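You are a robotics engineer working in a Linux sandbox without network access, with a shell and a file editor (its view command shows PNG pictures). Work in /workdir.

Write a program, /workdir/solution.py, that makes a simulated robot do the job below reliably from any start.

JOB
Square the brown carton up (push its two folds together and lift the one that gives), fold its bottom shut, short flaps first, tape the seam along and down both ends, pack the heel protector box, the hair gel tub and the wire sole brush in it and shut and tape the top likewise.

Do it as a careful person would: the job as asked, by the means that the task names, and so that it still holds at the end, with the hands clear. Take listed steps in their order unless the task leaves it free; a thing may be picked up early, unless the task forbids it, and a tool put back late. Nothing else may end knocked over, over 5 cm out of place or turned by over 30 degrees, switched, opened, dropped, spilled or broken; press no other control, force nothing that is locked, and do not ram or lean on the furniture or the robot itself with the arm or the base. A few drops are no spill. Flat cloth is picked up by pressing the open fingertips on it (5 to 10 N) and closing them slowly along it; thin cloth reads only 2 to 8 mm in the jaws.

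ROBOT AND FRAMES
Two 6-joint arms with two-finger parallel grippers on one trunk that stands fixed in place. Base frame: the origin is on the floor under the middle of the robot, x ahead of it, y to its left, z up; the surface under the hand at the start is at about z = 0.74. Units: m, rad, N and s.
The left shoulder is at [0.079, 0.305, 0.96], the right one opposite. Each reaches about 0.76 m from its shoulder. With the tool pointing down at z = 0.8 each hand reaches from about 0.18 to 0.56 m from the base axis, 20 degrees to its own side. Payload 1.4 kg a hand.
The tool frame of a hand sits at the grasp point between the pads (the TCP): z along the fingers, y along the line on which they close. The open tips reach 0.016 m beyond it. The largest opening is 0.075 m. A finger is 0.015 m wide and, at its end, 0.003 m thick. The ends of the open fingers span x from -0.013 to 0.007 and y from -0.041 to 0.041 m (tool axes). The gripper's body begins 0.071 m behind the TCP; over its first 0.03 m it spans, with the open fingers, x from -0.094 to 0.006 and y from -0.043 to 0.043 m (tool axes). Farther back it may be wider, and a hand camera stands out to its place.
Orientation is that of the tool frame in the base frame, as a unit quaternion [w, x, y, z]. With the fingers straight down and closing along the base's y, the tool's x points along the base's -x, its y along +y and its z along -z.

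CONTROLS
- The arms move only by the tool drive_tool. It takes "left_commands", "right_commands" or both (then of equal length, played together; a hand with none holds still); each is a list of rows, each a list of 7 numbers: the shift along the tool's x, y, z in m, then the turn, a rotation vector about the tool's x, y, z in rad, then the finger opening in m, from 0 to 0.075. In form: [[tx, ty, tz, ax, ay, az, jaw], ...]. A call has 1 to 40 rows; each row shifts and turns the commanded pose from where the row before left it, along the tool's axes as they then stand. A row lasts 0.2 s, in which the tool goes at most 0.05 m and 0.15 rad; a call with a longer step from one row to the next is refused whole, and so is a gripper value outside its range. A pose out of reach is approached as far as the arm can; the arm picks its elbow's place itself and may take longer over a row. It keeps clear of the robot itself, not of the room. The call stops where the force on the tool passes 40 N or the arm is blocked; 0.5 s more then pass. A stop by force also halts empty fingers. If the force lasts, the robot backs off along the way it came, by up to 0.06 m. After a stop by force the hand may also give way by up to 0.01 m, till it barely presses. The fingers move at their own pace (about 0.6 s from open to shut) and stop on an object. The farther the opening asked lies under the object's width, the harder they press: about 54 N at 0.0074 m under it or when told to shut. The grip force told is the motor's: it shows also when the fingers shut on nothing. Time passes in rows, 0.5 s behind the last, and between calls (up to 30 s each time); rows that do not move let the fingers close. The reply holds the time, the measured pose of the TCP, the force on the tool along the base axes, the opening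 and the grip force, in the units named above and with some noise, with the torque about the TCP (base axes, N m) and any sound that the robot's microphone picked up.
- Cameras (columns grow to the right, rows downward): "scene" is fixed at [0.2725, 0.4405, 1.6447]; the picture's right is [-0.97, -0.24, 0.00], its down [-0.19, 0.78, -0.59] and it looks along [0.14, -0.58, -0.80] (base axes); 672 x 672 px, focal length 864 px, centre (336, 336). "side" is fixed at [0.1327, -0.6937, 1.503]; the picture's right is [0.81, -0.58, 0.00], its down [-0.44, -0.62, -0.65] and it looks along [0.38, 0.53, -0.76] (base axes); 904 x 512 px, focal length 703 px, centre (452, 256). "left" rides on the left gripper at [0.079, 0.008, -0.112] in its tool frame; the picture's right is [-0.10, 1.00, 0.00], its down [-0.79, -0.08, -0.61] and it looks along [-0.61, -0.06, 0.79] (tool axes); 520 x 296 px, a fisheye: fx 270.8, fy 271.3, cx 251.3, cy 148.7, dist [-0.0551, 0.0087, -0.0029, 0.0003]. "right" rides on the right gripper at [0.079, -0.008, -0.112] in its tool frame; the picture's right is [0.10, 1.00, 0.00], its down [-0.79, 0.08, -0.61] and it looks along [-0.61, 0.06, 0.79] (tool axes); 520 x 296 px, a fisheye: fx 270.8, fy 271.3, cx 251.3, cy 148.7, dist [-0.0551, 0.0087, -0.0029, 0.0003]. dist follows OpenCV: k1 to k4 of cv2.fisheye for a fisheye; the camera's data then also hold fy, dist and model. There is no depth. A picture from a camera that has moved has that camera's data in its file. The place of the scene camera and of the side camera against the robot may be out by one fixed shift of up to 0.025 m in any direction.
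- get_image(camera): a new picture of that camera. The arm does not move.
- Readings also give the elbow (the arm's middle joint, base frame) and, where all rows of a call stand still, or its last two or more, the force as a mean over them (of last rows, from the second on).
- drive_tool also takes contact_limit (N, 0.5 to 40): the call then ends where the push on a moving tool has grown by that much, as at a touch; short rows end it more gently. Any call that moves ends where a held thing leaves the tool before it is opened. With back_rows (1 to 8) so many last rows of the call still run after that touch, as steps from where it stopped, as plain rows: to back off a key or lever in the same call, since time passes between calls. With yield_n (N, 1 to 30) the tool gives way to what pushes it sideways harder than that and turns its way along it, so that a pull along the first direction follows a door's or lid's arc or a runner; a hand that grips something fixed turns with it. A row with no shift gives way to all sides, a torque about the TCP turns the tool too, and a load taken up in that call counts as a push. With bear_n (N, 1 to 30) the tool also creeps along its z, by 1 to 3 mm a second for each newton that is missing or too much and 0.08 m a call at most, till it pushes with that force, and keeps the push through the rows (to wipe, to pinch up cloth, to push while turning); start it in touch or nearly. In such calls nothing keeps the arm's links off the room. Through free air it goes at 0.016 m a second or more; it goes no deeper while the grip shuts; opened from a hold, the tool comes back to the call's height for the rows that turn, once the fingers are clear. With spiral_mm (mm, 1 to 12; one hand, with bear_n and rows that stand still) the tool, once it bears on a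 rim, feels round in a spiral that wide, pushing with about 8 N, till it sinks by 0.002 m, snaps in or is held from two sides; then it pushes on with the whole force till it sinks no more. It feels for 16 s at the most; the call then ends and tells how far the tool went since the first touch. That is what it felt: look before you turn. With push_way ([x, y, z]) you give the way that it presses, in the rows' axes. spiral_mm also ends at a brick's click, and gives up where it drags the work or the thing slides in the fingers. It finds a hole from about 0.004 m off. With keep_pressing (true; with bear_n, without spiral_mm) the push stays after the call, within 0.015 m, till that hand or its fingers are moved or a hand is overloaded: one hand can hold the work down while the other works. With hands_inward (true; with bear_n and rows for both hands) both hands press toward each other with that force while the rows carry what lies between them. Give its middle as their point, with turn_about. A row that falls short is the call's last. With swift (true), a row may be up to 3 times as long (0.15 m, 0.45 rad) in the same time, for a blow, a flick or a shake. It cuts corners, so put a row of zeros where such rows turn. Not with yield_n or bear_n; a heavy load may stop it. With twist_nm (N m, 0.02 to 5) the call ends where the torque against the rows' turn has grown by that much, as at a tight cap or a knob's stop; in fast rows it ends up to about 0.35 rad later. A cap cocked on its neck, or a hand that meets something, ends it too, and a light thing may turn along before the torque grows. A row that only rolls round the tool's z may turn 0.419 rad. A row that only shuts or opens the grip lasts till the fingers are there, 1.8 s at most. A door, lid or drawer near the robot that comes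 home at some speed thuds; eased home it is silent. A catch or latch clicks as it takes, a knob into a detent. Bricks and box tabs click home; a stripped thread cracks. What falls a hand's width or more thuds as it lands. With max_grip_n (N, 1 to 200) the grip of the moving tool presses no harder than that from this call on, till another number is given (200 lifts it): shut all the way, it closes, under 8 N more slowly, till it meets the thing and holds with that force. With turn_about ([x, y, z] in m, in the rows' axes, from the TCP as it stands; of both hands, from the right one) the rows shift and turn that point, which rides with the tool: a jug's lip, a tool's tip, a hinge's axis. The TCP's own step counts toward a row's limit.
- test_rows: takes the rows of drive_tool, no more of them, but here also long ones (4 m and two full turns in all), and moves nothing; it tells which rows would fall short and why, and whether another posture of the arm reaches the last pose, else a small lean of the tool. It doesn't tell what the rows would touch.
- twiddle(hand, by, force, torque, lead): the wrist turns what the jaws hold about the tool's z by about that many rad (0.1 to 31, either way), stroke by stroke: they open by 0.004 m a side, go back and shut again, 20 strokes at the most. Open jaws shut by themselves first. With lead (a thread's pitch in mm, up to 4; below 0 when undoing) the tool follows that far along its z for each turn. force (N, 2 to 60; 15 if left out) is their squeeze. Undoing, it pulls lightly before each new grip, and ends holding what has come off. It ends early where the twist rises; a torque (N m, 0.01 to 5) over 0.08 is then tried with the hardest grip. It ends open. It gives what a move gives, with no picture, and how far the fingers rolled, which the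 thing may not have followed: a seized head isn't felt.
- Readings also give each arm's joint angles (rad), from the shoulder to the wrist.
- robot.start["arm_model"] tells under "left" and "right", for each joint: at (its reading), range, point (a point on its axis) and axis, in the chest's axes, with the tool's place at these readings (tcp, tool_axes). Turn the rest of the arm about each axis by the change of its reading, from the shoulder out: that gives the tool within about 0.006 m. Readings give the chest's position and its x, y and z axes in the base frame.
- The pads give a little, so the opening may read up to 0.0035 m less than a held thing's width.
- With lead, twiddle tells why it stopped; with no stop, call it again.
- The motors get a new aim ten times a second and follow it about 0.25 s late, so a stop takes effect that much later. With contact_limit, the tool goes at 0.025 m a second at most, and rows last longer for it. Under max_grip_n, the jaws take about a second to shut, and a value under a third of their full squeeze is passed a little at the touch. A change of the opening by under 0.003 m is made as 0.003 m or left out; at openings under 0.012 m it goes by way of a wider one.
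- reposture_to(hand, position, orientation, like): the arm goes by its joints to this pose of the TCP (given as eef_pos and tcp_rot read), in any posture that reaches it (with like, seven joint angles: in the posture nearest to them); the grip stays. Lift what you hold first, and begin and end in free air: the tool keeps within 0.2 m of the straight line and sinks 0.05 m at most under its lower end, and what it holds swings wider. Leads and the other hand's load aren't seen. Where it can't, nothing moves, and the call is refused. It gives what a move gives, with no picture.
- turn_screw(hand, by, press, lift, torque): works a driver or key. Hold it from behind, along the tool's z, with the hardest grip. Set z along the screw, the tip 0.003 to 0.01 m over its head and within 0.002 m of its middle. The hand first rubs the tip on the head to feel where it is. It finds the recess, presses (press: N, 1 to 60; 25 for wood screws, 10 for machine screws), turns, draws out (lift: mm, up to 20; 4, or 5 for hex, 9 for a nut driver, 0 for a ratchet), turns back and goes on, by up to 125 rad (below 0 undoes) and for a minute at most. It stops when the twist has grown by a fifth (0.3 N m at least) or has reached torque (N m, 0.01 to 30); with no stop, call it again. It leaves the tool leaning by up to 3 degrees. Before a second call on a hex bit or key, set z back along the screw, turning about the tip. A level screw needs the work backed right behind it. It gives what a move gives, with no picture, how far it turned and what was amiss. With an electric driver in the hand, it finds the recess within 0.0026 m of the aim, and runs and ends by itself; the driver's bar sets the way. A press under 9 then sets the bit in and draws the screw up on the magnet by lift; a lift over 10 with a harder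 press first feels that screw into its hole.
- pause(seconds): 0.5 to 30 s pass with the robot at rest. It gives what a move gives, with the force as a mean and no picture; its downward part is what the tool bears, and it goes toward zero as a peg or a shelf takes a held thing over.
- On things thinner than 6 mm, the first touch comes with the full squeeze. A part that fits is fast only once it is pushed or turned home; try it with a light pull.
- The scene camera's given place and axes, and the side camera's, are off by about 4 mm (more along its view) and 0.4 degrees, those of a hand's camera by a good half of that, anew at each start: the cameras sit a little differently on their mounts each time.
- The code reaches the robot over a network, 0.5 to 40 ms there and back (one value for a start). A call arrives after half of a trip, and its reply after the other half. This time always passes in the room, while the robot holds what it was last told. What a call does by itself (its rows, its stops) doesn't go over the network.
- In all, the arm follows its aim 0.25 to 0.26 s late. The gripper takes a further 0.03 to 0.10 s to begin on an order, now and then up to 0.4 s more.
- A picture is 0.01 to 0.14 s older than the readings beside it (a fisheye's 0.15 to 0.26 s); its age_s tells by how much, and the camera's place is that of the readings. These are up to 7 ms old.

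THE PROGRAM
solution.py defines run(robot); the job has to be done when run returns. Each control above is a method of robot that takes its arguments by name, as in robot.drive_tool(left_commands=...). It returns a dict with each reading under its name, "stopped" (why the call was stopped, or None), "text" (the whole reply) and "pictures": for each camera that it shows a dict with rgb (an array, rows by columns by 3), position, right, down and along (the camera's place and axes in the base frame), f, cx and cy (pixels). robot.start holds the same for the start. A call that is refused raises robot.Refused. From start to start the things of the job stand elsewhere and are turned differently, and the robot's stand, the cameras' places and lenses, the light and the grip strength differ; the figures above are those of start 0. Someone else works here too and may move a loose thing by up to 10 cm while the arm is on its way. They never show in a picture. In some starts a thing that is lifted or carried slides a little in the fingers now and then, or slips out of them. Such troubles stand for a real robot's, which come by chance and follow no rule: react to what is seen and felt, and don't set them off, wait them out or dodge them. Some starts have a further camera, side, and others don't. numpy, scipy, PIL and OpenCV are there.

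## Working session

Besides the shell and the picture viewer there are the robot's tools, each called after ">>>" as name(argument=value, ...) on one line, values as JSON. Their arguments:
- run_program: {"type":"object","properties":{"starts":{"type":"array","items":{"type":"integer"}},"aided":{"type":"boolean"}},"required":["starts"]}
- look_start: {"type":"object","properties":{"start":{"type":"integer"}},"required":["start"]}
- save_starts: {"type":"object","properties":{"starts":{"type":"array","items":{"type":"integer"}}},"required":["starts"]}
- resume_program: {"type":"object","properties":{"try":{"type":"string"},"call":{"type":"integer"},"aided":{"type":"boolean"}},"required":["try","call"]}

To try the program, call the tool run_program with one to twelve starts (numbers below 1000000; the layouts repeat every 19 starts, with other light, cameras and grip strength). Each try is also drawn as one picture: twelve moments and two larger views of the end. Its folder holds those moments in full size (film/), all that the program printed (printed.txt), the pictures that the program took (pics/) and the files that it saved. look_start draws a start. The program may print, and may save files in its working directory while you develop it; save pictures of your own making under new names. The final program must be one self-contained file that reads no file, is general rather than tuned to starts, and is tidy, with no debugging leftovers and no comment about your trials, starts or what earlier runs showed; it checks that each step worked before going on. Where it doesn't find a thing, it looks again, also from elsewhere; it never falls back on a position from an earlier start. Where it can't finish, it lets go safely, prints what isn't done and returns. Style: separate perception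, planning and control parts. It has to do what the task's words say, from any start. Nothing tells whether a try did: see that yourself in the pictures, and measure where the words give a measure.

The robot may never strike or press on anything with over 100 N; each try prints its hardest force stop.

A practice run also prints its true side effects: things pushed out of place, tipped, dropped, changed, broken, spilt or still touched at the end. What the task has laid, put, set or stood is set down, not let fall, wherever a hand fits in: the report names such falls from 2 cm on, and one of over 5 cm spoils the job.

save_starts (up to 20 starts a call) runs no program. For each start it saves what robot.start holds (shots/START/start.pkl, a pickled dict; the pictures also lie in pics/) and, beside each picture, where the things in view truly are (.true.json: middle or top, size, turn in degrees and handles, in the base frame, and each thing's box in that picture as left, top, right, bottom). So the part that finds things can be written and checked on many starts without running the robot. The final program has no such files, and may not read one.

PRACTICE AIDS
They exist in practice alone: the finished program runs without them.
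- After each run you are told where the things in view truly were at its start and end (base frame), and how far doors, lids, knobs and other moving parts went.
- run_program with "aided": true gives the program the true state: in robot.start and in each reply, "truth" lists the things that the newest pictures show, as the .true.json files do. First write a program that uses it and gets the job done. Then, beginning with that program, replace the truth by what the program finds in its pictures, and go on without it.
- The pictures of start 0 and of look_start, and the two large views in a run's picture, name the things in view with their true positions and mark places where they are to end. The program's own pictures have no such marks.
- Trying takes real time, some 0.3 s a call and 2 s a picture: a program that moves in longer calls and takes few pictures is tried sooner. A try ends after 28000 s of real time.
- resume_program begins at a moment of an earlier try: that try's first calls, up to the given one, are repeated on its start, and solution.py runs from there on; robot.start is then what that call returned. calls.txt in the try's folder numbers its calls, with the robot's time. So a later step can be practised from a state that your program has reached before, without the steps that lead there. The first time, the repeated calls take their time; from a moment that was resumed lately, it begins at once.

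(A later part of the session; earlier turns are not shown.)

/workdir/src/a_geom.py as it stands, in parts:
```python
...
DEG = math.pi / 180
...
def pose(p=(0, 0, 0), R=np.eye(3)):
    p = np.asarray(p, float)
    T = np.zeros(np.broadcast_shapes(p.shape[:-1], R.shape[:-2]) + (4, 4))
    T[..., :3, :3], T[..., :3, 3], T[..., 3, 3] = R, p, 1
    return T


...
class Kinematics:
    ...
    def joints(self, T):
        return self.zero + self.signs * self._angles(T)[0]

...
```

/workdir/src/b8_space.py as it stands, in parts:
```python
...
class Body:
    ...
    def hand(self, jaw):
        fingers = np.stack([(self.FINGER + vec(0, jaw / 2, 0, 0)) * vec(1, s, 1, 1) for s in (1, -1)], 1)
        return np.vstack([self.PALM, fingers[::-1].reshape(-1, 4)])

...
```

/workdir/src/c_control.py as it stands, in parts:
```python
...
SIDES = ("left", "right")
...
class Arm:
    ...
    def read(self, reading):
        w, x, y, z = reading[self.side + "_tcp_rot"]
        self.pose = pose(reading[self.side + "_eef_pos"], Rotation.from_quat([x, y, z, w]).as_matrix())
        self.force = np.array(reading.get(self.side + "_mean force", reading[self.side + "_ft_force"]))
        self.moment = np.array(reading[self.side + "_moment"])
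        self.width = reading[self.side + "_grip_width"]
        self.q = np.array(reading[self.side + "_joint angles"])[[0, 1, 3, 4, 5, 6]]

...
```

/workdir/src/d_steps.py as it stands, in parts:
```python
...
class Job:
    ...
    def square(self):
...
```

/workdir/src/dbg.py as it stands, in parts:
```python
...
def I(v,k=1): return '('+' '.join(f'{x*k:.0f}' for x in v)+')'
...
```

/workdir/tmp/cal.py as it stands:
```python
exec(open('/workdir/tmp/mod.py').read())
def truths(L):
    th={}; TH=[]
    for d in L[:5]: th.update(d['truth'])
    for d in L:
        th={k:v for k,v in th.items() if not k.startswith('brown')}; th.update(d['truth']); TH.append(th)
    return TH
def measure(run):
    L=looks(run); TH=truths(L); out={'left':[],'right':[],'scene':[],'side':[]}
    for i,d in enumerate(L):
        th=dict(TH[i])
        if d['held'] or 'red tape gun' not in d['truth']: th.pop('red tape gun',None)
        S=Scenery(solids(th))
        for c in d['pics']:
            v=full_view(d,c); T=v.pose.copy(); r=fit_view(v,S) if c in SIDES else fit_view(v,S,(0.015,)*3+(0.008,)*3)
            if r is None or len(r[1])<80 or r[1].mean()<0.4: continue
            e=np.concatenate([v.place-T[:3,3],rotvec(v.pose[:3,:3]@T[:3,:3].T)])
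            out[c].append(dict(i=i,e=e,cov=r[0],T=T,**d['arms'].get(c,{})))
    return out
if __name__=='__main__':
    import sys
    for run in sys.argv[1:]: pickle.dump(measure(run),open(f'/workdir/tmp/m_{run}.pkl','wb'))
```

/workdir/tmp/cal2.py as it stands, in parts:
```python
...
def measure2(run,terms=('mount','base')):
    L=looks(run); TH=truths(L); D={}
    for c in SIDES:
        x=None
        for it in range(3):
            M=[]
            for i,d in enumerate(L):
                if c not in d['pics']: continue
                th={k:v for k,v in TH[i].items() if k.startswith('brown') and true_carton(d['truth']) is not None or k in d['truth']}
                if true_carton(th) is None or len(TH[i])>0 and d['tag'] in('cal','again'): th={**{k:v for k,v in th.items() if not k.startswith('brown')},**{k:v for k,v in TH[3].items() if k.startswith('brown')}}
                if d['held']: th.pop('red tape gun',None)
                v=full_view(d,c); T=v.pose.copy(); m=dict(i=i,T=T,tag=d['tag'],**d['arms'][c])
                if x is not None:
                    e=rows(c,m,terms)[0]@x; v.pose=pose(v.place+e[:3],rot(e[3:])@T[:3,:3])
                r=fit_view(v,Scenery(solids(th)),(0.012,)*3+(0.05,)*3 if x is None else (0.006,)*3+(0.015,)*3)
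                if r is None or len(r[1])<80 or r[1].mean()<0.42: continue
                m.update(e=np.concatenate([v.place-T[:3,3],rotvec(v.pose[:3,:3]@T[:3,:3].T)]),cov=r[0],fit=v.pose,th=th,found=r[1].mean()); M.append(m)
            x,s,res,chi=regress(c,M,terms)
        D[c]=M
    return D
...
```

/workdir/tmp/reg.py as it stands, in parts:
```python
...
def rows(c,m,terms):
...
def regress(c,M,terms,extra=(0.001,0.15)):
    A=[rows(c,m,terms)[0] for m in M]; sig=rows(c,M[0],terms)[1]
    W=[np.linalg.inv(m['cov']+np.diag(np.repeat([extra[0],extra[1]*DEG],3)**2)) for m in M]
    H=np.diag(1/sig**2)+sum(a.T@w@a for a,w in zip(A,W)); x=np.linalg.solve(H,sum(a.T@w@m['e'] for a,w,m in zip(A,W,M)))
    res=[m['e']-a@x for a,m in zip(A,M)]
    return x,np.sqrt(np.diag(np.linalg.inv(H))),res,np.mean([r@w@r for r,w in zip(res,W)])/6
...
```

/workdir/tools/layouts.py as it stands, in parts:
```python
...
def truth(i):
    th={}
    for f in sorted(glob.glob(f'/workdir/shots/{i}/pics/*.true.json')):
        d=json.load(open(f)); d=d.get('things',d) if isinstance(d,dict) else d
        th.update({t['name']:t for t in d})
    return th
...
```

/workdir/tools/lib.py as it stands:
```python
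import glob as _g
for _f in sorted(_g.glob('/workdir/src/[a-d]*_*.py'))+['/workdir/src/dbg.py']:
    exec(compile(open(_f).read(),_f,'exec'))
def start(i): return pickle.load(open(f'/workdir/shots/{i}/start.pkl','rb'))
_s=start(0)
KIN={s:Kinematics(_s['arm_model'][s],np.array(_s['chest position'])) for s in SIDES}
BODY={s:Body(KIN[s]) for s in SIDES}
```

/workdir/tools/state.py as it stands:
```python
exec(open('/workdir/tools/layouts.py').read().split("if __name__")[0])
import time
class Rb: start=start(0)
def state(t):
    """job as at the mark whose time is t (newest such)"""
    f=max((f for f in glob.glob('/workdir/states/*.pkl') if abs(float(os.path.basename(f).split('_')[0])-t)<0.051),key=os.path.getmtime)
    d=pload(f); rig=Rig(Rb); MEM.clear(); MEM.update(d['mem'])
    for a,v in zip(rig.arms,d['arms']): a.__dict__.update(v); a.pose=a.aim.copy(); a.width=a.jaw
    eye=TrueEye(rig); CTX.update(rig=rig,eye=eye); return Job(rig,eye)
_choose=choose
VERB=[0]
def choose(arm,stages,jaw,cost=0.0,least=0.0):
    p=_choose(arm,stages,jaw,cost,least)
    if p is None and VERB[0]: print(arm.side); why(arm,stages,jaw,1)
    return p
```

```bash
cd /workdir; sed -i "s/d\['tag'\] in('cal','again')/d['tag'] in('cal','again','early')/" tmp/cal2.py; python3 tmp/cal2.py 091_start2 091_start26 091_start43
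cat > tmp/reg2.py <<'EOF'
exec(open('/workdir/tmp/reg.py').read().split("if __name__")[0])
for run in sys.argv[1:]:
    D=pickle.load(open(f'/workdir/tmp/m_{run}.pkl','rb'))
    for c in SIDES:
        M=[m for m in D[c] if m['tag']=='cal']
        E={m['i']:m for m in D[c]}
        print(run,c,len(M),'early',[round(float(np.linalg.norm((m['e']-E[m['i']+1]['e'])[:3])*1000),1) for m in D[c] if m['tag']=='early' and m['i']+1 in E])
        for terms in (('mount','base'),('mount','base','tilt'),('mount','base','sag'),('mount','base','sign'),('mount','base','scale'),('mount','base','tilt','sag'),('mount','base','tilt','sag','sign')):
            x,s,res,chi=regress(c,M,terms); print('  ',terms[2:],'chi %.2f'%chi,'off',np.round(x[:6]/DEG,1),'rms',np.round(np.sqrt(np.mean(np.square(res),0))*K,1), I(x[6:9],1000), I(x[12:],1000))
EOF
python3 tmp/reg2.py 091_start2 091_start26 091_start43
```

```text
091_start2 left 22 early [0.3, 0.5, 0.1, 0.1, 0.2, 0.8]
   () chi 0.63 off [-0.4  0.8 -0.6 -2.7 -1.9 -1.8] rms [1.8 1.2 1.5 0.3 0.3 0.2] (1 2 -2) (-12 2 5)
   ('tilt',) chi 0.60 off [-0.4  0.7 -0.5 -2.7 -1.9 -1.7] rms [1.8 1.  1.5 0.3 0.3 0.2] (1 3 -2) (-12 2 6 3 2)
   ('sag',) chi 0.46 off [-0.5  0.1 -0.5 -2.6 -1.9 -1.8] rms [1.8 1.1 1.3 0.2 0.3 0.2] (2 3 -2) (-12 2 5 1 0 5 13)
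   ('sign',) chi 0.54 off [-0.4  0.8 -0.5 -3.  -1.9 -1.7] rms [1.8 1.1 1.3 0.3 0.3 0.2] (1 3 -1) (-12 2 6 1 -0 5 3 -1)
   ('scale',) chi 0.50 off [-0.4  0.6 -0.4 -2.4 -1.5 -1.8] rms [1.9 1.2 1.4 0.3 0.3 0.2] (1 2 -2) (-12 2 5 -2 1 -3 -3 -5 0)
   ('tilt', 'sag') chi 0.45 off [-0.5  0.2 -0.5 -2.6 -1.9 -1.7] rms [1.8 1.1 1.3 0.2 0.3 0.2] (1 3 -2) (-12 2 4 -0 -3 1 0 6 16)
   ('tilt', 'sag', 'sign') chi 0.40 off [-0.5  0.2 -0.4 -2.9 -1.9 -1.7] rms [1.7 1.1 1.2 0.2 0.3 0.2] (1 3 -2) (-12 2 5 -1 -3 1 0 5 21 0 -0 4 -2 -2)
091_start2 right 22 early [0.8, 0.1, 0.5, 0.5, 0.3, 0.1]
   () chi 1.59 off [-0.   0.6  0.1  6.8  0.1  0.4] rms [1.9 2.4 2.5 0.5 0.4 0.3] (-1 1 3) (27 -2 -1)
   ('tilt',) chi 1.23 off [ 0.1  0.6  0.   7.  -0.1  0.8] rms [1.9 2.3 2.3 0.4 0.3 0.3] (-1 1 3) (27 -3 -3 -8 -6)
   ('sag',) chi 1.40 off [ 0.  -0.5  0.3  7.1  0.1  0.5] rms [2.  2.5 2.5 0.5 0.4 0.3] (-0 1 3) (28 -2 -3 1 -1 9 6)
   ('sign',) chi 1.56 off [-0.   0.6  0.1  6.7  0.1  0.4] rms [1.9 2.4 2.5 0.5 0.4 0.3] (-1 1 3) (27 -2 -0 0 0 2 0 0)
   ('scale',) chi 1.39 off [-0.   0.3  0.2  7.5  0.4  0.4] rms [2.  2.5 2.4 0.4 0.5 0.3] (-1 1 3) (28 -2 -3 0 7 -2 -7 -3 1)
   ('tilt', 'sag') chi 1.04 off [ 0.1  0.1  0.3  7.1 -0.   0.8] rms [2.  2.4 2.1 0.4 0.3 0.3] (-0 1 3) (28 -3 -4 -5 -12 1 -1 10 15)
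   ('tilt', 'sag', 'sign') chi 1.04 off [ 0.1  0.1  0.3  7.  -0.   0.8] rms [2.  2.4 2.  0.4 0.3 0.3] (-0 1 3) (28 -3 -4 -5 -12 1 -1 9 20 0 0 1 -1 -0)
091_start26 left 22 early [0.2, 0.1, 0.7, 0.8, 0.4, 0.2]
   () chi 3.41 off [-1.3  1.6 -0.2  0.5 -2.9 -0.3] rms [3.9 1.6 3.8 0.4 0.9 0.2] (-2 0 1) (2 6 6)
   ('tilt',) chi 0.51 off [-0.8  1.5 -0.   0.9 -3.3  0.8] rms [1.4 1.  1.4 0.2 0.3 0.2] (-1 1 -0) (4 7 -2 9 -31)
   ('sag',) chi 2.33 off [-1.3 -0.1 -0.4  0.8 -2.8 -0.3] rms [3.  1.5 3.4 0.4 0.6 0.2] (-2 1 0) (2 3 1 2 2 10 -7)
   ('sign',) chi 3.08 off [-1.3  1.4 -0.3  0.4 -2.8 -0.3] rms [3.6 1.5 3.9 0.4 0.8 0.2] (-2 0 2) (1 6 6 4 -0 5 -3 1)
   ('scale',) chi 2.45 off [-1.5  0.6  0.2  2.2 -3.3 -0.5] rms [2.9 1.6 3.6 0.4 0.6 0.2] (-2 1 -0) (1 3 -1 0 1 -12 -19 6 0)
   ('tilt', 'sag') chi 0.33 off [-0.9  1.1 -0.1  0.8 -3.2  0.6] rms [1.1 0.9 1.2 0.2 0.2 0.2] (-1 1 0) (4 6 -2 5 -31 1 0 8 8)
   ('tilt', 'sag', 'sign') chi 0.31 off [-0.9  1.1 -0.1  0.8 -3.2  0.6] rms [1.1 0.9 1.2 0.2 0.2 0.2] (-1 1 0) (4 6 -2 5 -31 1 0 6 11 1 -0 2 -1 0)
091_start26 right 22 early [0.2, 0.5, 0.1, 0.8, 0.3, 0.4]
   () chi 1.90 off [-0.2  0.1  0.7 -0.1  0.1  0.5] rms [3.5 2.  3.  0.6 0.8 0.3] (-1 0 -4) (4 2 1)
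   ('tilt',) chi 1.00 off [-0.1  0.8  0.6 -0.   0.1  0.6] rms [2.6 2.  2.6 0.4 0.5 0.3] (-1 0 -4) (3 2 -3 0 -19)
   ('sag',) chi 1.80 off [-0.2  0.   0.5 -0.2  0.1  0.6] rms [3.4 2.  2.9 0.6 0.7 0.3] (-1 0 -4) (4 2 1 0 1 3 -7)
   ('sign',) chi 1.81 off [-0.2  0.   0.6 -0.1  0.1  0.6] rms [3.4 2.  2.9 0.6 0.7 0.3] (-1 0 -4) (4 2 1 2 0 3 -1 -2)
   ('scale',) chi 1.78 off [-0.2  0.1  0.7 -0.1 -0.4  0.5] rms [3.2 2.  3.  0.6 0.7 0.3] (-1 0 -5) (4 2 -0 0 0 0 0 6 1)
   ('tilt', 'sag') chi 0.86 off [-0.1  0.7  0.4 -0.1  0.1  0.6] rms [2.7 2.  2.3 0.4 0.4 0.3] (-1 0 -3) (3 2 -1 0 -22 1 1 10 14)
   ('tilt', 'sag', 'sign') chi 0.82 off [-0.1  0.6  0.3 -0.1  0.1  0.6] rms [2.7 2.  2.2 0.4 0.4 0.3] (-1 0 -3) (3 2 -1 1 -22 1 1 7 14 1 0 2 0 -2)
091_start43 left 22 early [0.1, 0.1, 0.1, 0.3, 0.7, 0.2]
   () chi 1.85 off [-0.5  1.1 -0.5 -0.8 -1.3 -2. ] rms [2.7 1.4 2.1 0.4 0.6 0.2] (3 -1 -1) (-4 2 4)
   ('tilt',) chi 0.83 off [-0.2  1.2 -0.3 -0.8 -1.6 -1.6] rms [1.7 1.2 1.6 0.2 0.3 0.2] (2 -1 -2) (-3 3 1 4 -18)
   ('sag',) chi 1.10 off [-0.6 -0.1 -0.7 -0.9 -1.4 -2.2] rms [2.5 1.5 2.  0.3 0.5 0.2] (3 -1 -1) (-4 0 4 2 3 10 9)
   ('sign',) chi 1.62 off [-0.5  0.9 -0.3 -1.1 -1.4 -2.1] rms [2.7 1.4 2.2 0.4 0.6 0.2] (3 -1 -1) (-4 2 6 5 -0 5 2 -1)
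   ('scale',) chi 1.38 off [-0.6  0.5 -0.1  0.4 -1.3 -2.3] rms [2.4 1.6 2.  0.3 0.5 0.2] (2 -1 -1) (-4 0 1 -1 0 -9 -14 -1 -0)
   ('tilt', 'sag') chi 0.51 off [-0.3  0.8 -0.4 -0.9 -1.6 -1.7] rms [1.7 1.1 1.4 0.2 0.3 0.2] (2 -0 -1) (-3 2 2 -1 -18 1 1 9 19)
   ('tilt', 'sag', 'sign') chi 0.49 off [-0.3  1.  -0.3 -0.9 -1.6 -1.7] rms [1.7 1.1 1.4 0.2 0.2 0.2] (2 -1 -1) (-3 2 2 -1 -19 1 0 9 22 -3 -0 1 -1 -1)
091_start43 right 15 early [0.3, 0.2, 0.1]
   () chi 1.35 off [-0.3 -0.3  0.1  1.  -0.9  4.6] rms [3.8 2.4 2.  0.4 0.7 0.2] (-4 -0 -0) (5 -4 -5)
   ('tilt',) chi 1.10 off [-0.2 -0.1  0.1  1.  -0.8  4.6] rms [3.5 2.4 2.2 0.4 0.6 0.2] (-4 -1 -0) (4 -4 -6 -1 -9)
   ('sag',) chi 1.33 off [-0.3 -0.3 -0.   0.9 -0.9  4.6] rms [4.  2.4 2.  0.4 0.7 0.2] (-3 -0 0) (5 -4 -4 0 1 3 6)
   ('sign',) chi 1.21 off [-0.3 -0.6 -0.   1.2 -0.9  4.6] rms [3.9 2.3 2.  0.4 0.7 0.2] (-3 -0 0) (5 -4 -5 5 -0 2 4 -1)
   ('scale',) chi 1.30 off [-0.3 -0.5  0.1  1.8 -0.8  4.6] rms [3.8 2.4 2.1 0.4 0.7 0.2] (-4 -0 -0) (5 -4 -6 1 -2 -4 -8 -0 -0)
   ('tilt', 'sag') chi 0.89 off [-0.3  0.   0.   0.8 -0.8  4.7] rms [3.6 2.1 2.1 0.3 0.6 0.2] (-3 -0 1) (4 -4 -4 1 -14 0 0 8 24)
   ('tilt', 'sag', 'sign') chi 0.76 off [-0.3 -0.1 -0.2  0.9 -0.9  4.6] rms [3.4 2.  2.  0.3 0.5 0.2] (-4 -0 1) (4 -4 -4 1 -14 -0 1 1 15 6 -0 3 4 -2)
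```

```bash
cd /workdir; python3 tmp/cal2.py 089_start4 089_start12; python3 - <<'EOF'
exec(open('/workdir/tmp/reg.py').read().split("if __name__")[0])
terms=('mount','base','tilt','sag'); out={}
for run in ('091_start2','091_start26','091_start43','090_start31','089_start4'):
    D=pickle.load(open(f'/workdir/tmp/m_{run}.pkl','rb')); n=int(run.split('start')[1]); s0=start(n%19)
    for c in SIDES:
        M=[m for m in D[c] if m['tag'] in('cal','again','approach','look')]
        x,s,res,chi=regress(c,M,terms); x=x.copy(); x[6:12]=0
        def err(T):
            m=dict(q=KIN[c].joints(T),T=T,pose=T); return rows(c,m,terms)[0]@x
        T0=pose(s0[c+'_eef_pos'],hand()); sg=1 if c=='left' else -1
        print(run,c,I(T0[:3,3],1000),I(err(T0)[:3],1000),'|',*[I(err(pose(p,hand()))[:3],1000) for p in ((0.35,0.3*sg,0.8),(0.45,0.3*sg,0.8),(0.45,0.1*sg,0.8),(0.35,0.3*sg,0.95))],np.round(x[:6]/DEG,1),I(x[15:],1000))
EOF
```

```text
091_start2 left (336 205 952) (0 -4 3) | (2 -0 2) (1 1 1) (-1 -3 1) (1 -0 2) [-0.5  0.  -0.5 -2.6 -1.9 -1.7] (-0 -3 1 0 6 15)
091_start2 right (325 -80 952) (3 -19 -1) | (-1 -2 2) (-2 -2 2) (1 -15 -1) (-1 -2 3) [0.1 0.3 0.2 6.9 0.  0.8] (-4 -14 1 -1 11 18)
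091_start26 left (300 396 950) (2 -1 0) | (1 1 1) (1 3 1) (0 7 -1) (0 1 1) [-0.9  1.2 -0.1  0.8 -3.2  0.6] (5 -30 1 1 8 9)
091_start26 right (296 -261 984) (-0 1 -1) | (0 1 -1) (-0 1 -1) (1 -1 -2) (-0 1 -1) [-0.2  0.5  0.3  0.2  0.1  0.6] (0 -23 1 0 10 16)
091_start43 left (292 417 952) (2 2 2) | (2 0 2) (1 1 1) (-0 1 1) (1 0 2) [-0.3  0.7 -0.3 -0.8 -1.6 -1.7] (-0 -19 1 0 9 19)
091_start43 right (316 -236 953) (-1 -0 0) | (1 1 0) (1 0 1) (1 -2 1) (-1 1 0) [-0.3 -0.  -0.1  1.1 -0.8  4.6] (1 -15 0 0 10 25)
090_start31 left (299 402 952) (-0 -4 1) | (-0 -1 1) (-0 0 1) (1 5 1) (-1 -1 1) [-0.6 -0.2  0.   1.9 -1.3 -1.5] (-0 -9 1 1 8 16)
090_start31 right (309 -245 975) (-0 -2 2) | (3 -1 2) (2 -1 3) (2 -5 2) (0 -0 2) [-0.2 -0.8 -0.   2.1 -1.2  2.4] (-3 -6 1 -1 18 39)
089_start4 left (273 -8 955) (2 1 -1) | (2 1 0) (1 1 -0) (2 2 -1) (1 1 1) [-0.3  0.  -0.4  0.7  0.2  4. ] (-1 -10 1 -1 7 14)
089_start4 right (331 -340 986) (-0 2 -1) | (-1 1 0) (-1 0 -0) (0 -3 -1) (-1 1 -1) [-0.4  0.6  0.1  0.5 -0.8  0.4] (-1 -16 0 2 6 2)
```

```bash
cd /workdir
python3 tools/layouts.py; python3 - <<'EOF'
exec(open('/workdir/tools/state.py').read())
for i in range(19):
    th=truth(i); print(i,[(n.split()[-1],I(t['centre'],1000),I(t['size'],1000) if 'size' in t else '',t.get('yaw')) for n,t in th.items() if not n.startswith('brown') and n.split()[-1] not in ('box','tub','brush','board','gun','t-shirt')])
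EOF
```

```text
[('heel protector box', [0.075, 0.05, 0.032]), ('hair gel tub', [0.054, 0.054, 0.037]), ('wire sole brush', [0.14, 0.03, 0.026]), ('red tape gun', [0.307, 0.125, 0.058]), ('goods board', [0.17, 0.22, 0.008]), ('carton leaflet', [0.42, 0.193, 0.265])]
[('heel protector box', [0.075, 0.05, 0.032]), ('hair gel tub', [0.054, 0.054, 0.037]), ('wire sole brush', [0.14, 0.03, 0.026]), ('goods board', [0.17, 0.22, 0.008])]
0 [('leaflet', '(785 -317 873)', '(420 193 265)', -107.0)]
1 []
2 []
3 []
4 []
5 [('leaflet', '(727 -144 873)', '(420 193 265)', -78.0)]
6 []
7 []
8 []
9 []
10 []
11 []
12 []
13 []
14 []
15 []
16 []
17 [('leaflet', '(748 -166 873)', '(420 193 265)', -100.0)]
18 []
```

View /workdir/tmp/a.png

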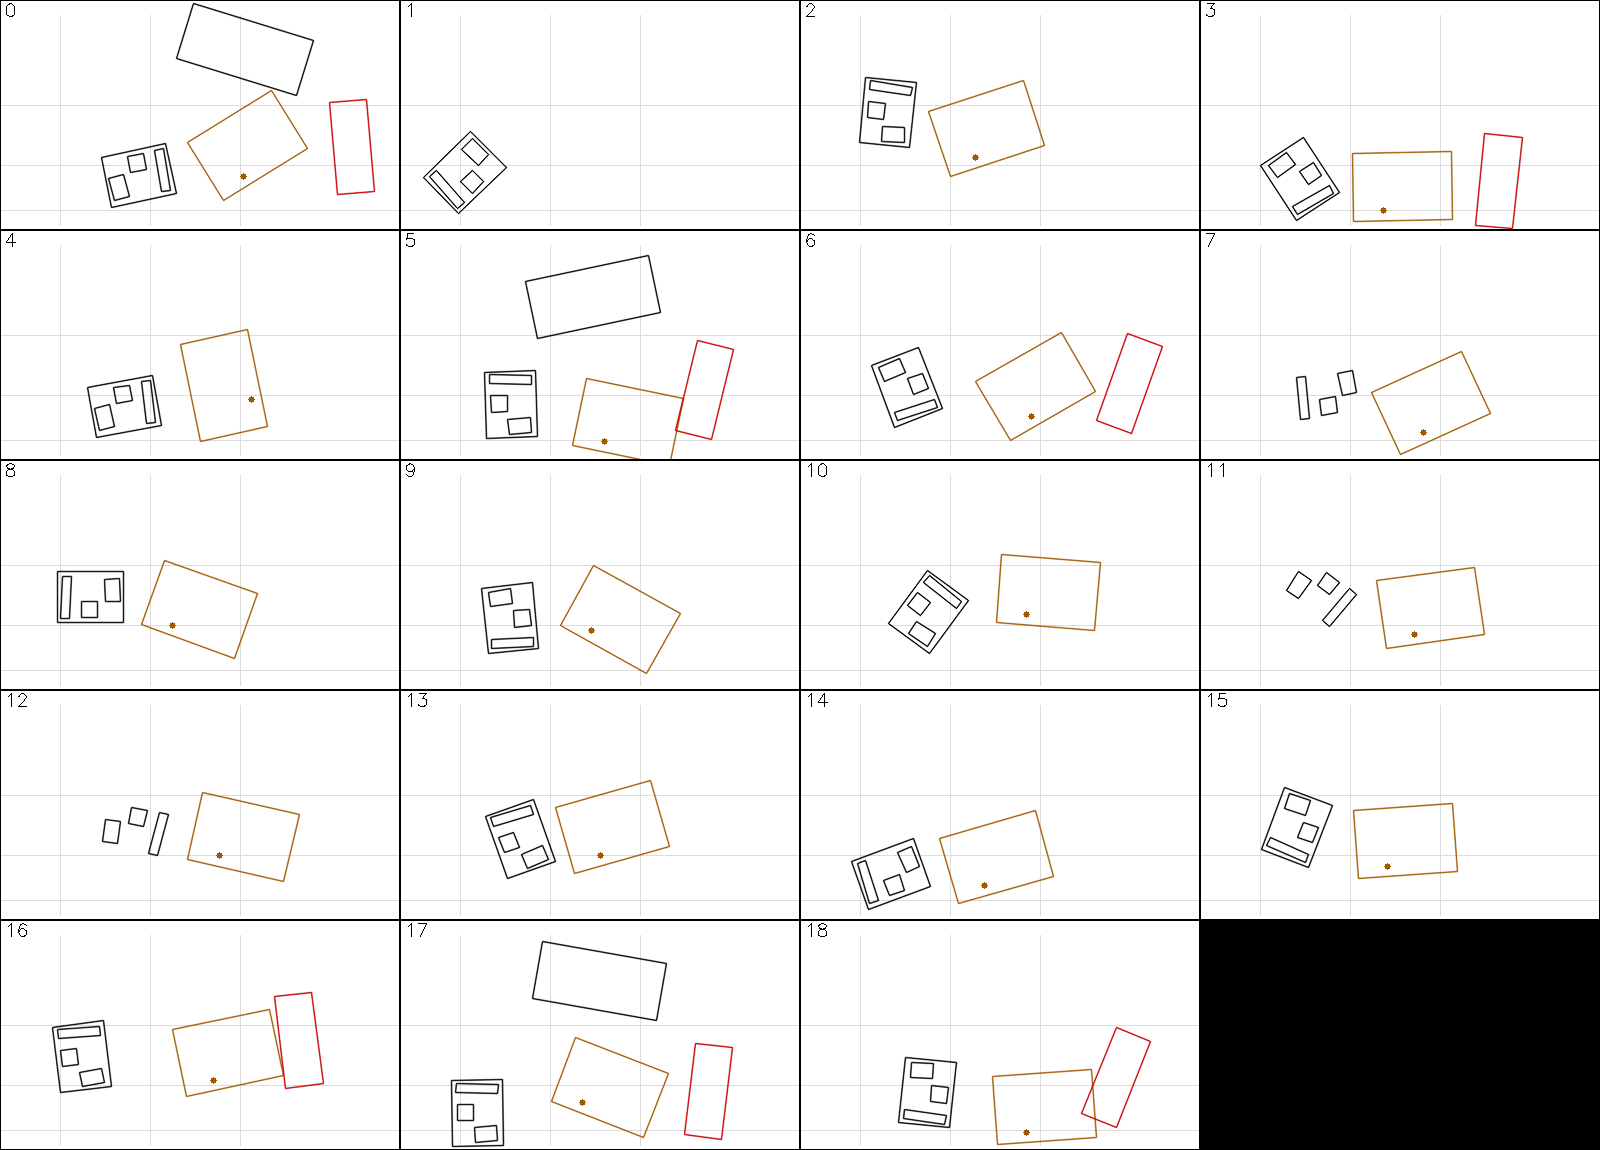

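```bash
cd /workdir && wc -l src/*.py && cat src/a_geom.py src/b0_camera.py
```

```text
   170 src/a_geom.py
    80 src/b0_camera.py
   142 src/b1_things.py
   125 src/b2_sight.py
   146 src/b8_space.py
   520 src/b9_plans.py
   214 src/c_control.py
   448 src/d_steps.py
   227 src/dbg.py
  2072 total
import math

import cv2
import numpy as np
from scipy import ndimage, optimize
from scipy.spatial.transform import Rotation

# =============================================================================
# Geometry
# =============================================================================

X, Y, Z = np.eye(3)
DEG = math.pi / 180


def vec(*v):
    return np.array(v, float)


def unit(v):
    v = np.asarray(v, float)
    return v / np.linalg.norm(v, axis=-1, keepdims=True)


def wrap(a):
    return (a + math.pi) % (2 * math.pi) - math.pi


def rot(turn):
    """The matrix of a rotation vector, or a stack of them."""
    turn = np.asarray(turn, float)
    if turn.ndim == 1:
        return cv2.Rodrigues(turn)[0]
    return Rotation.from_rotvec(turn.reshape(-1, 3)).as_matrix().reshape(*turn.shape, 3)


def rotvec(R):
    return Rotation.from_matrix(R).as_rotvec()


def pose(p=(0, 0, 0), R=np.eye(3)):
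    p = np.asarray(p, float)
    T = np.zeros(np.broadcast_shapes(p.shape[:-1], R.shape[:-2]) + (4, 4))
    T[..., :3, :3], T[..., :3, 3], T[..., 3, 3] = R, p, 1
    return T


def inverse(T):
    R = np.swapaxes(T[..., :3, :3], -1, -2)
    return pose(-(R @ T[..., :3, 3:])[..., 0], R)


def apply(T, points):
    """Points moved by a pose; a stack of poses gives a stack of results."""
    points = np.asarray(points, float)
    shift = T[..., :3, 3] if points.ndim == 1 else T[..., None, :3, 3]
    return points @ np.swapaxes(T[..., :3, :3], -1, -2) + shift


def shifted(T, shift):
    return pose(T[..., :3, 3] + shift, T[..., :3, :3])


def turn_about(point, turn):
    R = rot(turn)
    return pose(point - R @ point, R)


def blend(A, B, s):
    turn = rotvec(A[:3, :3].T @ B[:3, :3])
    return pose((1 - s) * A[:3, 3] + s * B[:3, 3], A[:3, :3] @ rot(s * turn))


def gap(A, B):
    """Distance and angle between two poses."""
    return (float(np.linalg.norm(A[:3, 3] - B[:3, 3])),
            float(np.linalg.norm(rotvec(A[:3, :3].T @ B[:3, :3]))))


def yaw_of(T):
    return math.atan2(T[1, 0], T[0, 0])


def axes(z, y):
    """Tool axes with the fingers along z, closing along y as nearly as can be."""
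    z = unit(z)
    x = unit(np.cross(y, z))
    return np.stack(np.broadcast_arrays(x, np.cross(z, x), z), -1)


def hand(yaw=0.0, pitch=0.0, lean=0.0):
    """Fingers down, facing yaw; then their tips swung forward (pitch) and to the left (lean)."""
    return rot(Z * yaw) @ rot(X * lean) @ rot(-Y * pitch) @ np.diag([-1.0, 1.0, -1.0])


class Kinematics:
    """Closed-form model of one arm, with the measures that the robot tells."""

    def __init__(self, model, chest):
        used = [0, 1, 3, 4, 5, 6]
        self.at = np.array(model["at"])[used]
        self.limits = np.array(model["range"])[used]
        self.points = np.array(model["point"])[used] + chest
        self.axes = np.array([unit(a) for a in np.array(model["axis"])[used]])
        self.twists = np.zeros((6, 4, 4))
        self.twists[:, :3, :3] = np.cross(np.eye(3), self.axes[:, None])
        self.twists[:, :3, 3] = np.cross(self.points, self.axes)
        self.home = pose(np.array(model["tcp"]) + chest,
                         Rotation.from_matrix(np.array(model["tool_axes"]).T).as_matrix())
        base, shoulder, elbow, wrist, _, roll = self.points
        along = self.home[:3, 2]
        centre = roll + along * ((self.points[4] - roll) @ along)
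        self.centre = apply(inverse(self.home), centre)
        self.base = base
        self.shoulder = (np.linalg.norm((shoulder - base)[:2]), shoulder[2])
        self.links = [np.linalg.norm(b - a) for a, b in ((shoulder, elbow), (elbow, wrist), (wrist, centre))]
        self.signs, self.zero = np.ones(6), np.zeros(6)
        angles = self._angles(self.home)[0]
        for i in range(6):
            moved = self.forward(self.at + 0.05 * np.eye(6)[i])
            self.signs[i] = np.sign(self._angles(moved)[0][i] - angles[i])
        self.zero = self.at - self.signs * angles

    def frames(self, q):
        """The rigid motion of every link away from the posture of the model."""
        turns = (q - self.at)[..., None, None]
        steps = np.eye(4) + np.sin(turns) * self.twists + (1 - np.cos(turns)) * (self.twists @ self.twists)
        for i in range(1, 6):
            steps[..., i, :, :] = steps[..., i - 1, :, :] @ steps[..., i, :, :]
        return steps

    def forward(self, q):
        return self.frames(q)[..., -1, :, :] @ self.home

    def jacobian(self, q, point):
        """Six columns: how a point on the tool shifts (top) and the tool turns (bottom) with each joint."""
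        frames = self.frames(q)
        axis = (frames[..., :3, :3] @ self.axes[:, :, None])[..., 0]
        on_axis = (frames[..., :3, :3] @ self.points[:, :, None])[..., 0] + frames[..., :3, 3]
        return np.swapaxes(np.concatenate([np.cross(axis, point[..., None, :] - on_axis), axis], -1), -1, -2)

    def _angles(self, T):
        """Angles of the links in the arm's plane, and how much stretch is left (m)."""
        centre = apply(T, self.centre) - self.base * vec(1, 1, 0)
        heading = np.arctan2(centre[..., 1], centre[..., 0])
        local = rot(-heading[..., None] * Z) @ T[..., :3, :3]
        x, z = local[..., 0], local[..., 2]
        third = np.arctan2(z[..., 0], z[..., 2]) % (2 * math.pi)
        swing = np.arcsin(np.clip(z[..., 1], -1, 1))
        normal = np.cos(third)[..., None] * X - np.sin(third)[..., None] * Z
        roll = np.arctan2((np.cross(normal, x) * z).sum(-1), (normal * x).sum(-1))
        a, b, c = self.links
        r = np.hypot(centre[..., 0], centre[..., 1]) - self.shoulder[0] - c * np.sin(third)
        h = centre[..., 2] - self.shoulder[1] - c * np.cos(third)
        d = np.hypot(r, h)
        bend = np.arccos(np.clip((d * d - a * a - b * b) / (2 * a * b), -1, 1))
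        first = np.arctan2(r, h) - np.arctan2(b * np.sin(bend), a + b * np.cos(bend))
        return np.stack([heading, first, bend, wrap(third - first - bend), swing, roll], -1), a + b - d

    def joints(self, T):
        return self.zero + self.signs * self._angles(T)[0]

    def slack(self, q):
        """How far (rad) a posture is from the nearest joint limit, or from a straight elbow."""
        return np.minimum(np.minimum(q - self.limits[:, 0], self.limits[:, 1] - q).min(-1), q[..., 2] - 0.3)

    def margin(self, T):
        """The slack at a tool pose; below 0 the pose is out of reach."""
        angles, stretch = self._angles(T)
        return np.minimum(self.slack(self.zero + self.signs * angles), 50 * stretch - 0.1)


# =============================================================================
# Perception
# =============================================================================

class View:
    """One picture with the camera that took it."""

    def __init__(self, picture, name=""):
        self.name = name
        self.rgb = np.asarray(picture["rgb"], np.float32)
        self.height, self.width = self.rgb.shape[:2]
        turn = np.column_stack([picture["right"], picture["down"], picture["along"]])
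        self.pose = pose(picture["position"], Rotation.from_matrix(turn).as_matrix())
        self.focal = vec(picture["f"], picture.get("fy", picture["f"]))
        self.centre = vec(picture["cx"], picture["cy"]) - 0.5
        self.dist = np.array(picture["dist"]) if picture.get("model") == "fisheye" else None
        self.free = np.ones((self.height, self.width), np.uint8)  # where neither the hand nor the rim of the lens is seen
        self.balls = np.zeros((0, 4))  # the arms, as far as they may stand in the way
        if self.dist is not None:
            v, u = np.indices(self.free.shape)
            self.free[np.hypot(u - self.centre[0], v - self.centre[1]) > 268] = 0

    def mask_hand(self, tool, jaw):
        """Leave out what the hand that carries the camera hides."""
        finger = vec([0.008, -0.003, 0.021], [0.008, 0.007, 0.021], [-0.04, -0.003, -0.02], [0.008, 0.028, -0.048],
                     [0.008, 0.028, -0.071], [0.008, -0.003, -0.071]) + Y * jaw / 2
        body = vec([0.006, 0.046, -0.067], [0.006, -0.046, -0.067], [0.02, 0.046, -0.1], [0.02, -0.046, -0.1])
        for corners in (finger, finger * (1, -1, 1), body):
            points = np.linspace(corners[:, None], corners[None], 5).reshape(-1, 3)
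            cv2.fillConvexPoly(self.free, cv2.convexHull(np.int32(self.project(apply(tool, points)))), 0)

    @property
    def place(self):
        return self.pose[:3, 3]

    def _bent(self, angle):
        a2 = angle * angle
        k = self.dist
        return angle * (1 + a2 * (k[0] + a2 * (k[1] + a2 * (k[2] + a2 * k[3]))))

    def project(self, points):
        p = (np.asarray(points, float) - self.place) @ self.pose[:3, :3]
        if self.dist is None:
            return p[..., :2] / np.maximum(p[..., 2:], 1e-6) * self.focal + self.centre
        r = np.maximum(np.linalg.norm(p[..., :2], axis=-1, keepdims=True), 1e-9)
        angle = np.minimum(np.arctan2(r, p[..., 2:]), 1.7)
        return p[..., :2] / r * self._bent(angle) * self.focal + self.centre

    def rays(self, pixels):
        d = (np.asarray(pixels, float) - self.centre) / self.focal
        if self.dist is None:
            p = np.concatenate([d, np.ones_like(d[..., :1])], -1)
            p /= np.linalg.norm(p, axis=-1, keepdims=True)
        else:
            r = np.maximum(np.linalg.norm(d, axis=-1, keepdims=True), 1e-9)
            angle = r.copy()
            for _ in range(8):
                angle = angle + (r - self._bent(angle))
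            p = np.concatenate([d / r * np.sin(angle), np.cos(angle)], -1)
        return p @ self.pose[:3, :3].T

    def clear(self, pixels):
        """Whether pixels are well inside of the picture and not masked."""
        u, v = np.moveaxis(np.clip(pixels + 0.5, 0, (self.width - 1, self.height - 1)).astype(int), -1, 0)
        return (self.free[v, u] > 0) & (np.minimum(u, v) > 2) & (u < self.width - 3) & (v < self.height - 3)

    def shows(self, points):
        """Whether points are in the picture and not behind an arm."""
        sight, to_balls = points - self.place, self.balls[:, :3] - self.place
        far = np.linalg.norm(sight, axis=-1, keepdims=True)
        along = np.clip(sight / far @ to_balls.T, 0, far)
        misses = (to_balls * to_balls).sum(1) - 2 * along * (sight / far @ to_balls.T) + along * along
        return self.clear(self.project(points)) & (sight @ self.pose[:3, 2] > 0.02) & (misses > self.balls[:, 3] ** 2).all(-1)

    def colours(self, pixels):
        """The colours at a two-dimensional array of pixels."""
        pixels = np.clip(pixels, -9, 4000).astype(np.float32)
        return cv2.remap(self.rgb, pixels[..., 0], pixels[..., 1], cv2.INTER_LINEAR, borderMode=cv2.BORDER_REPLICATE)
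```

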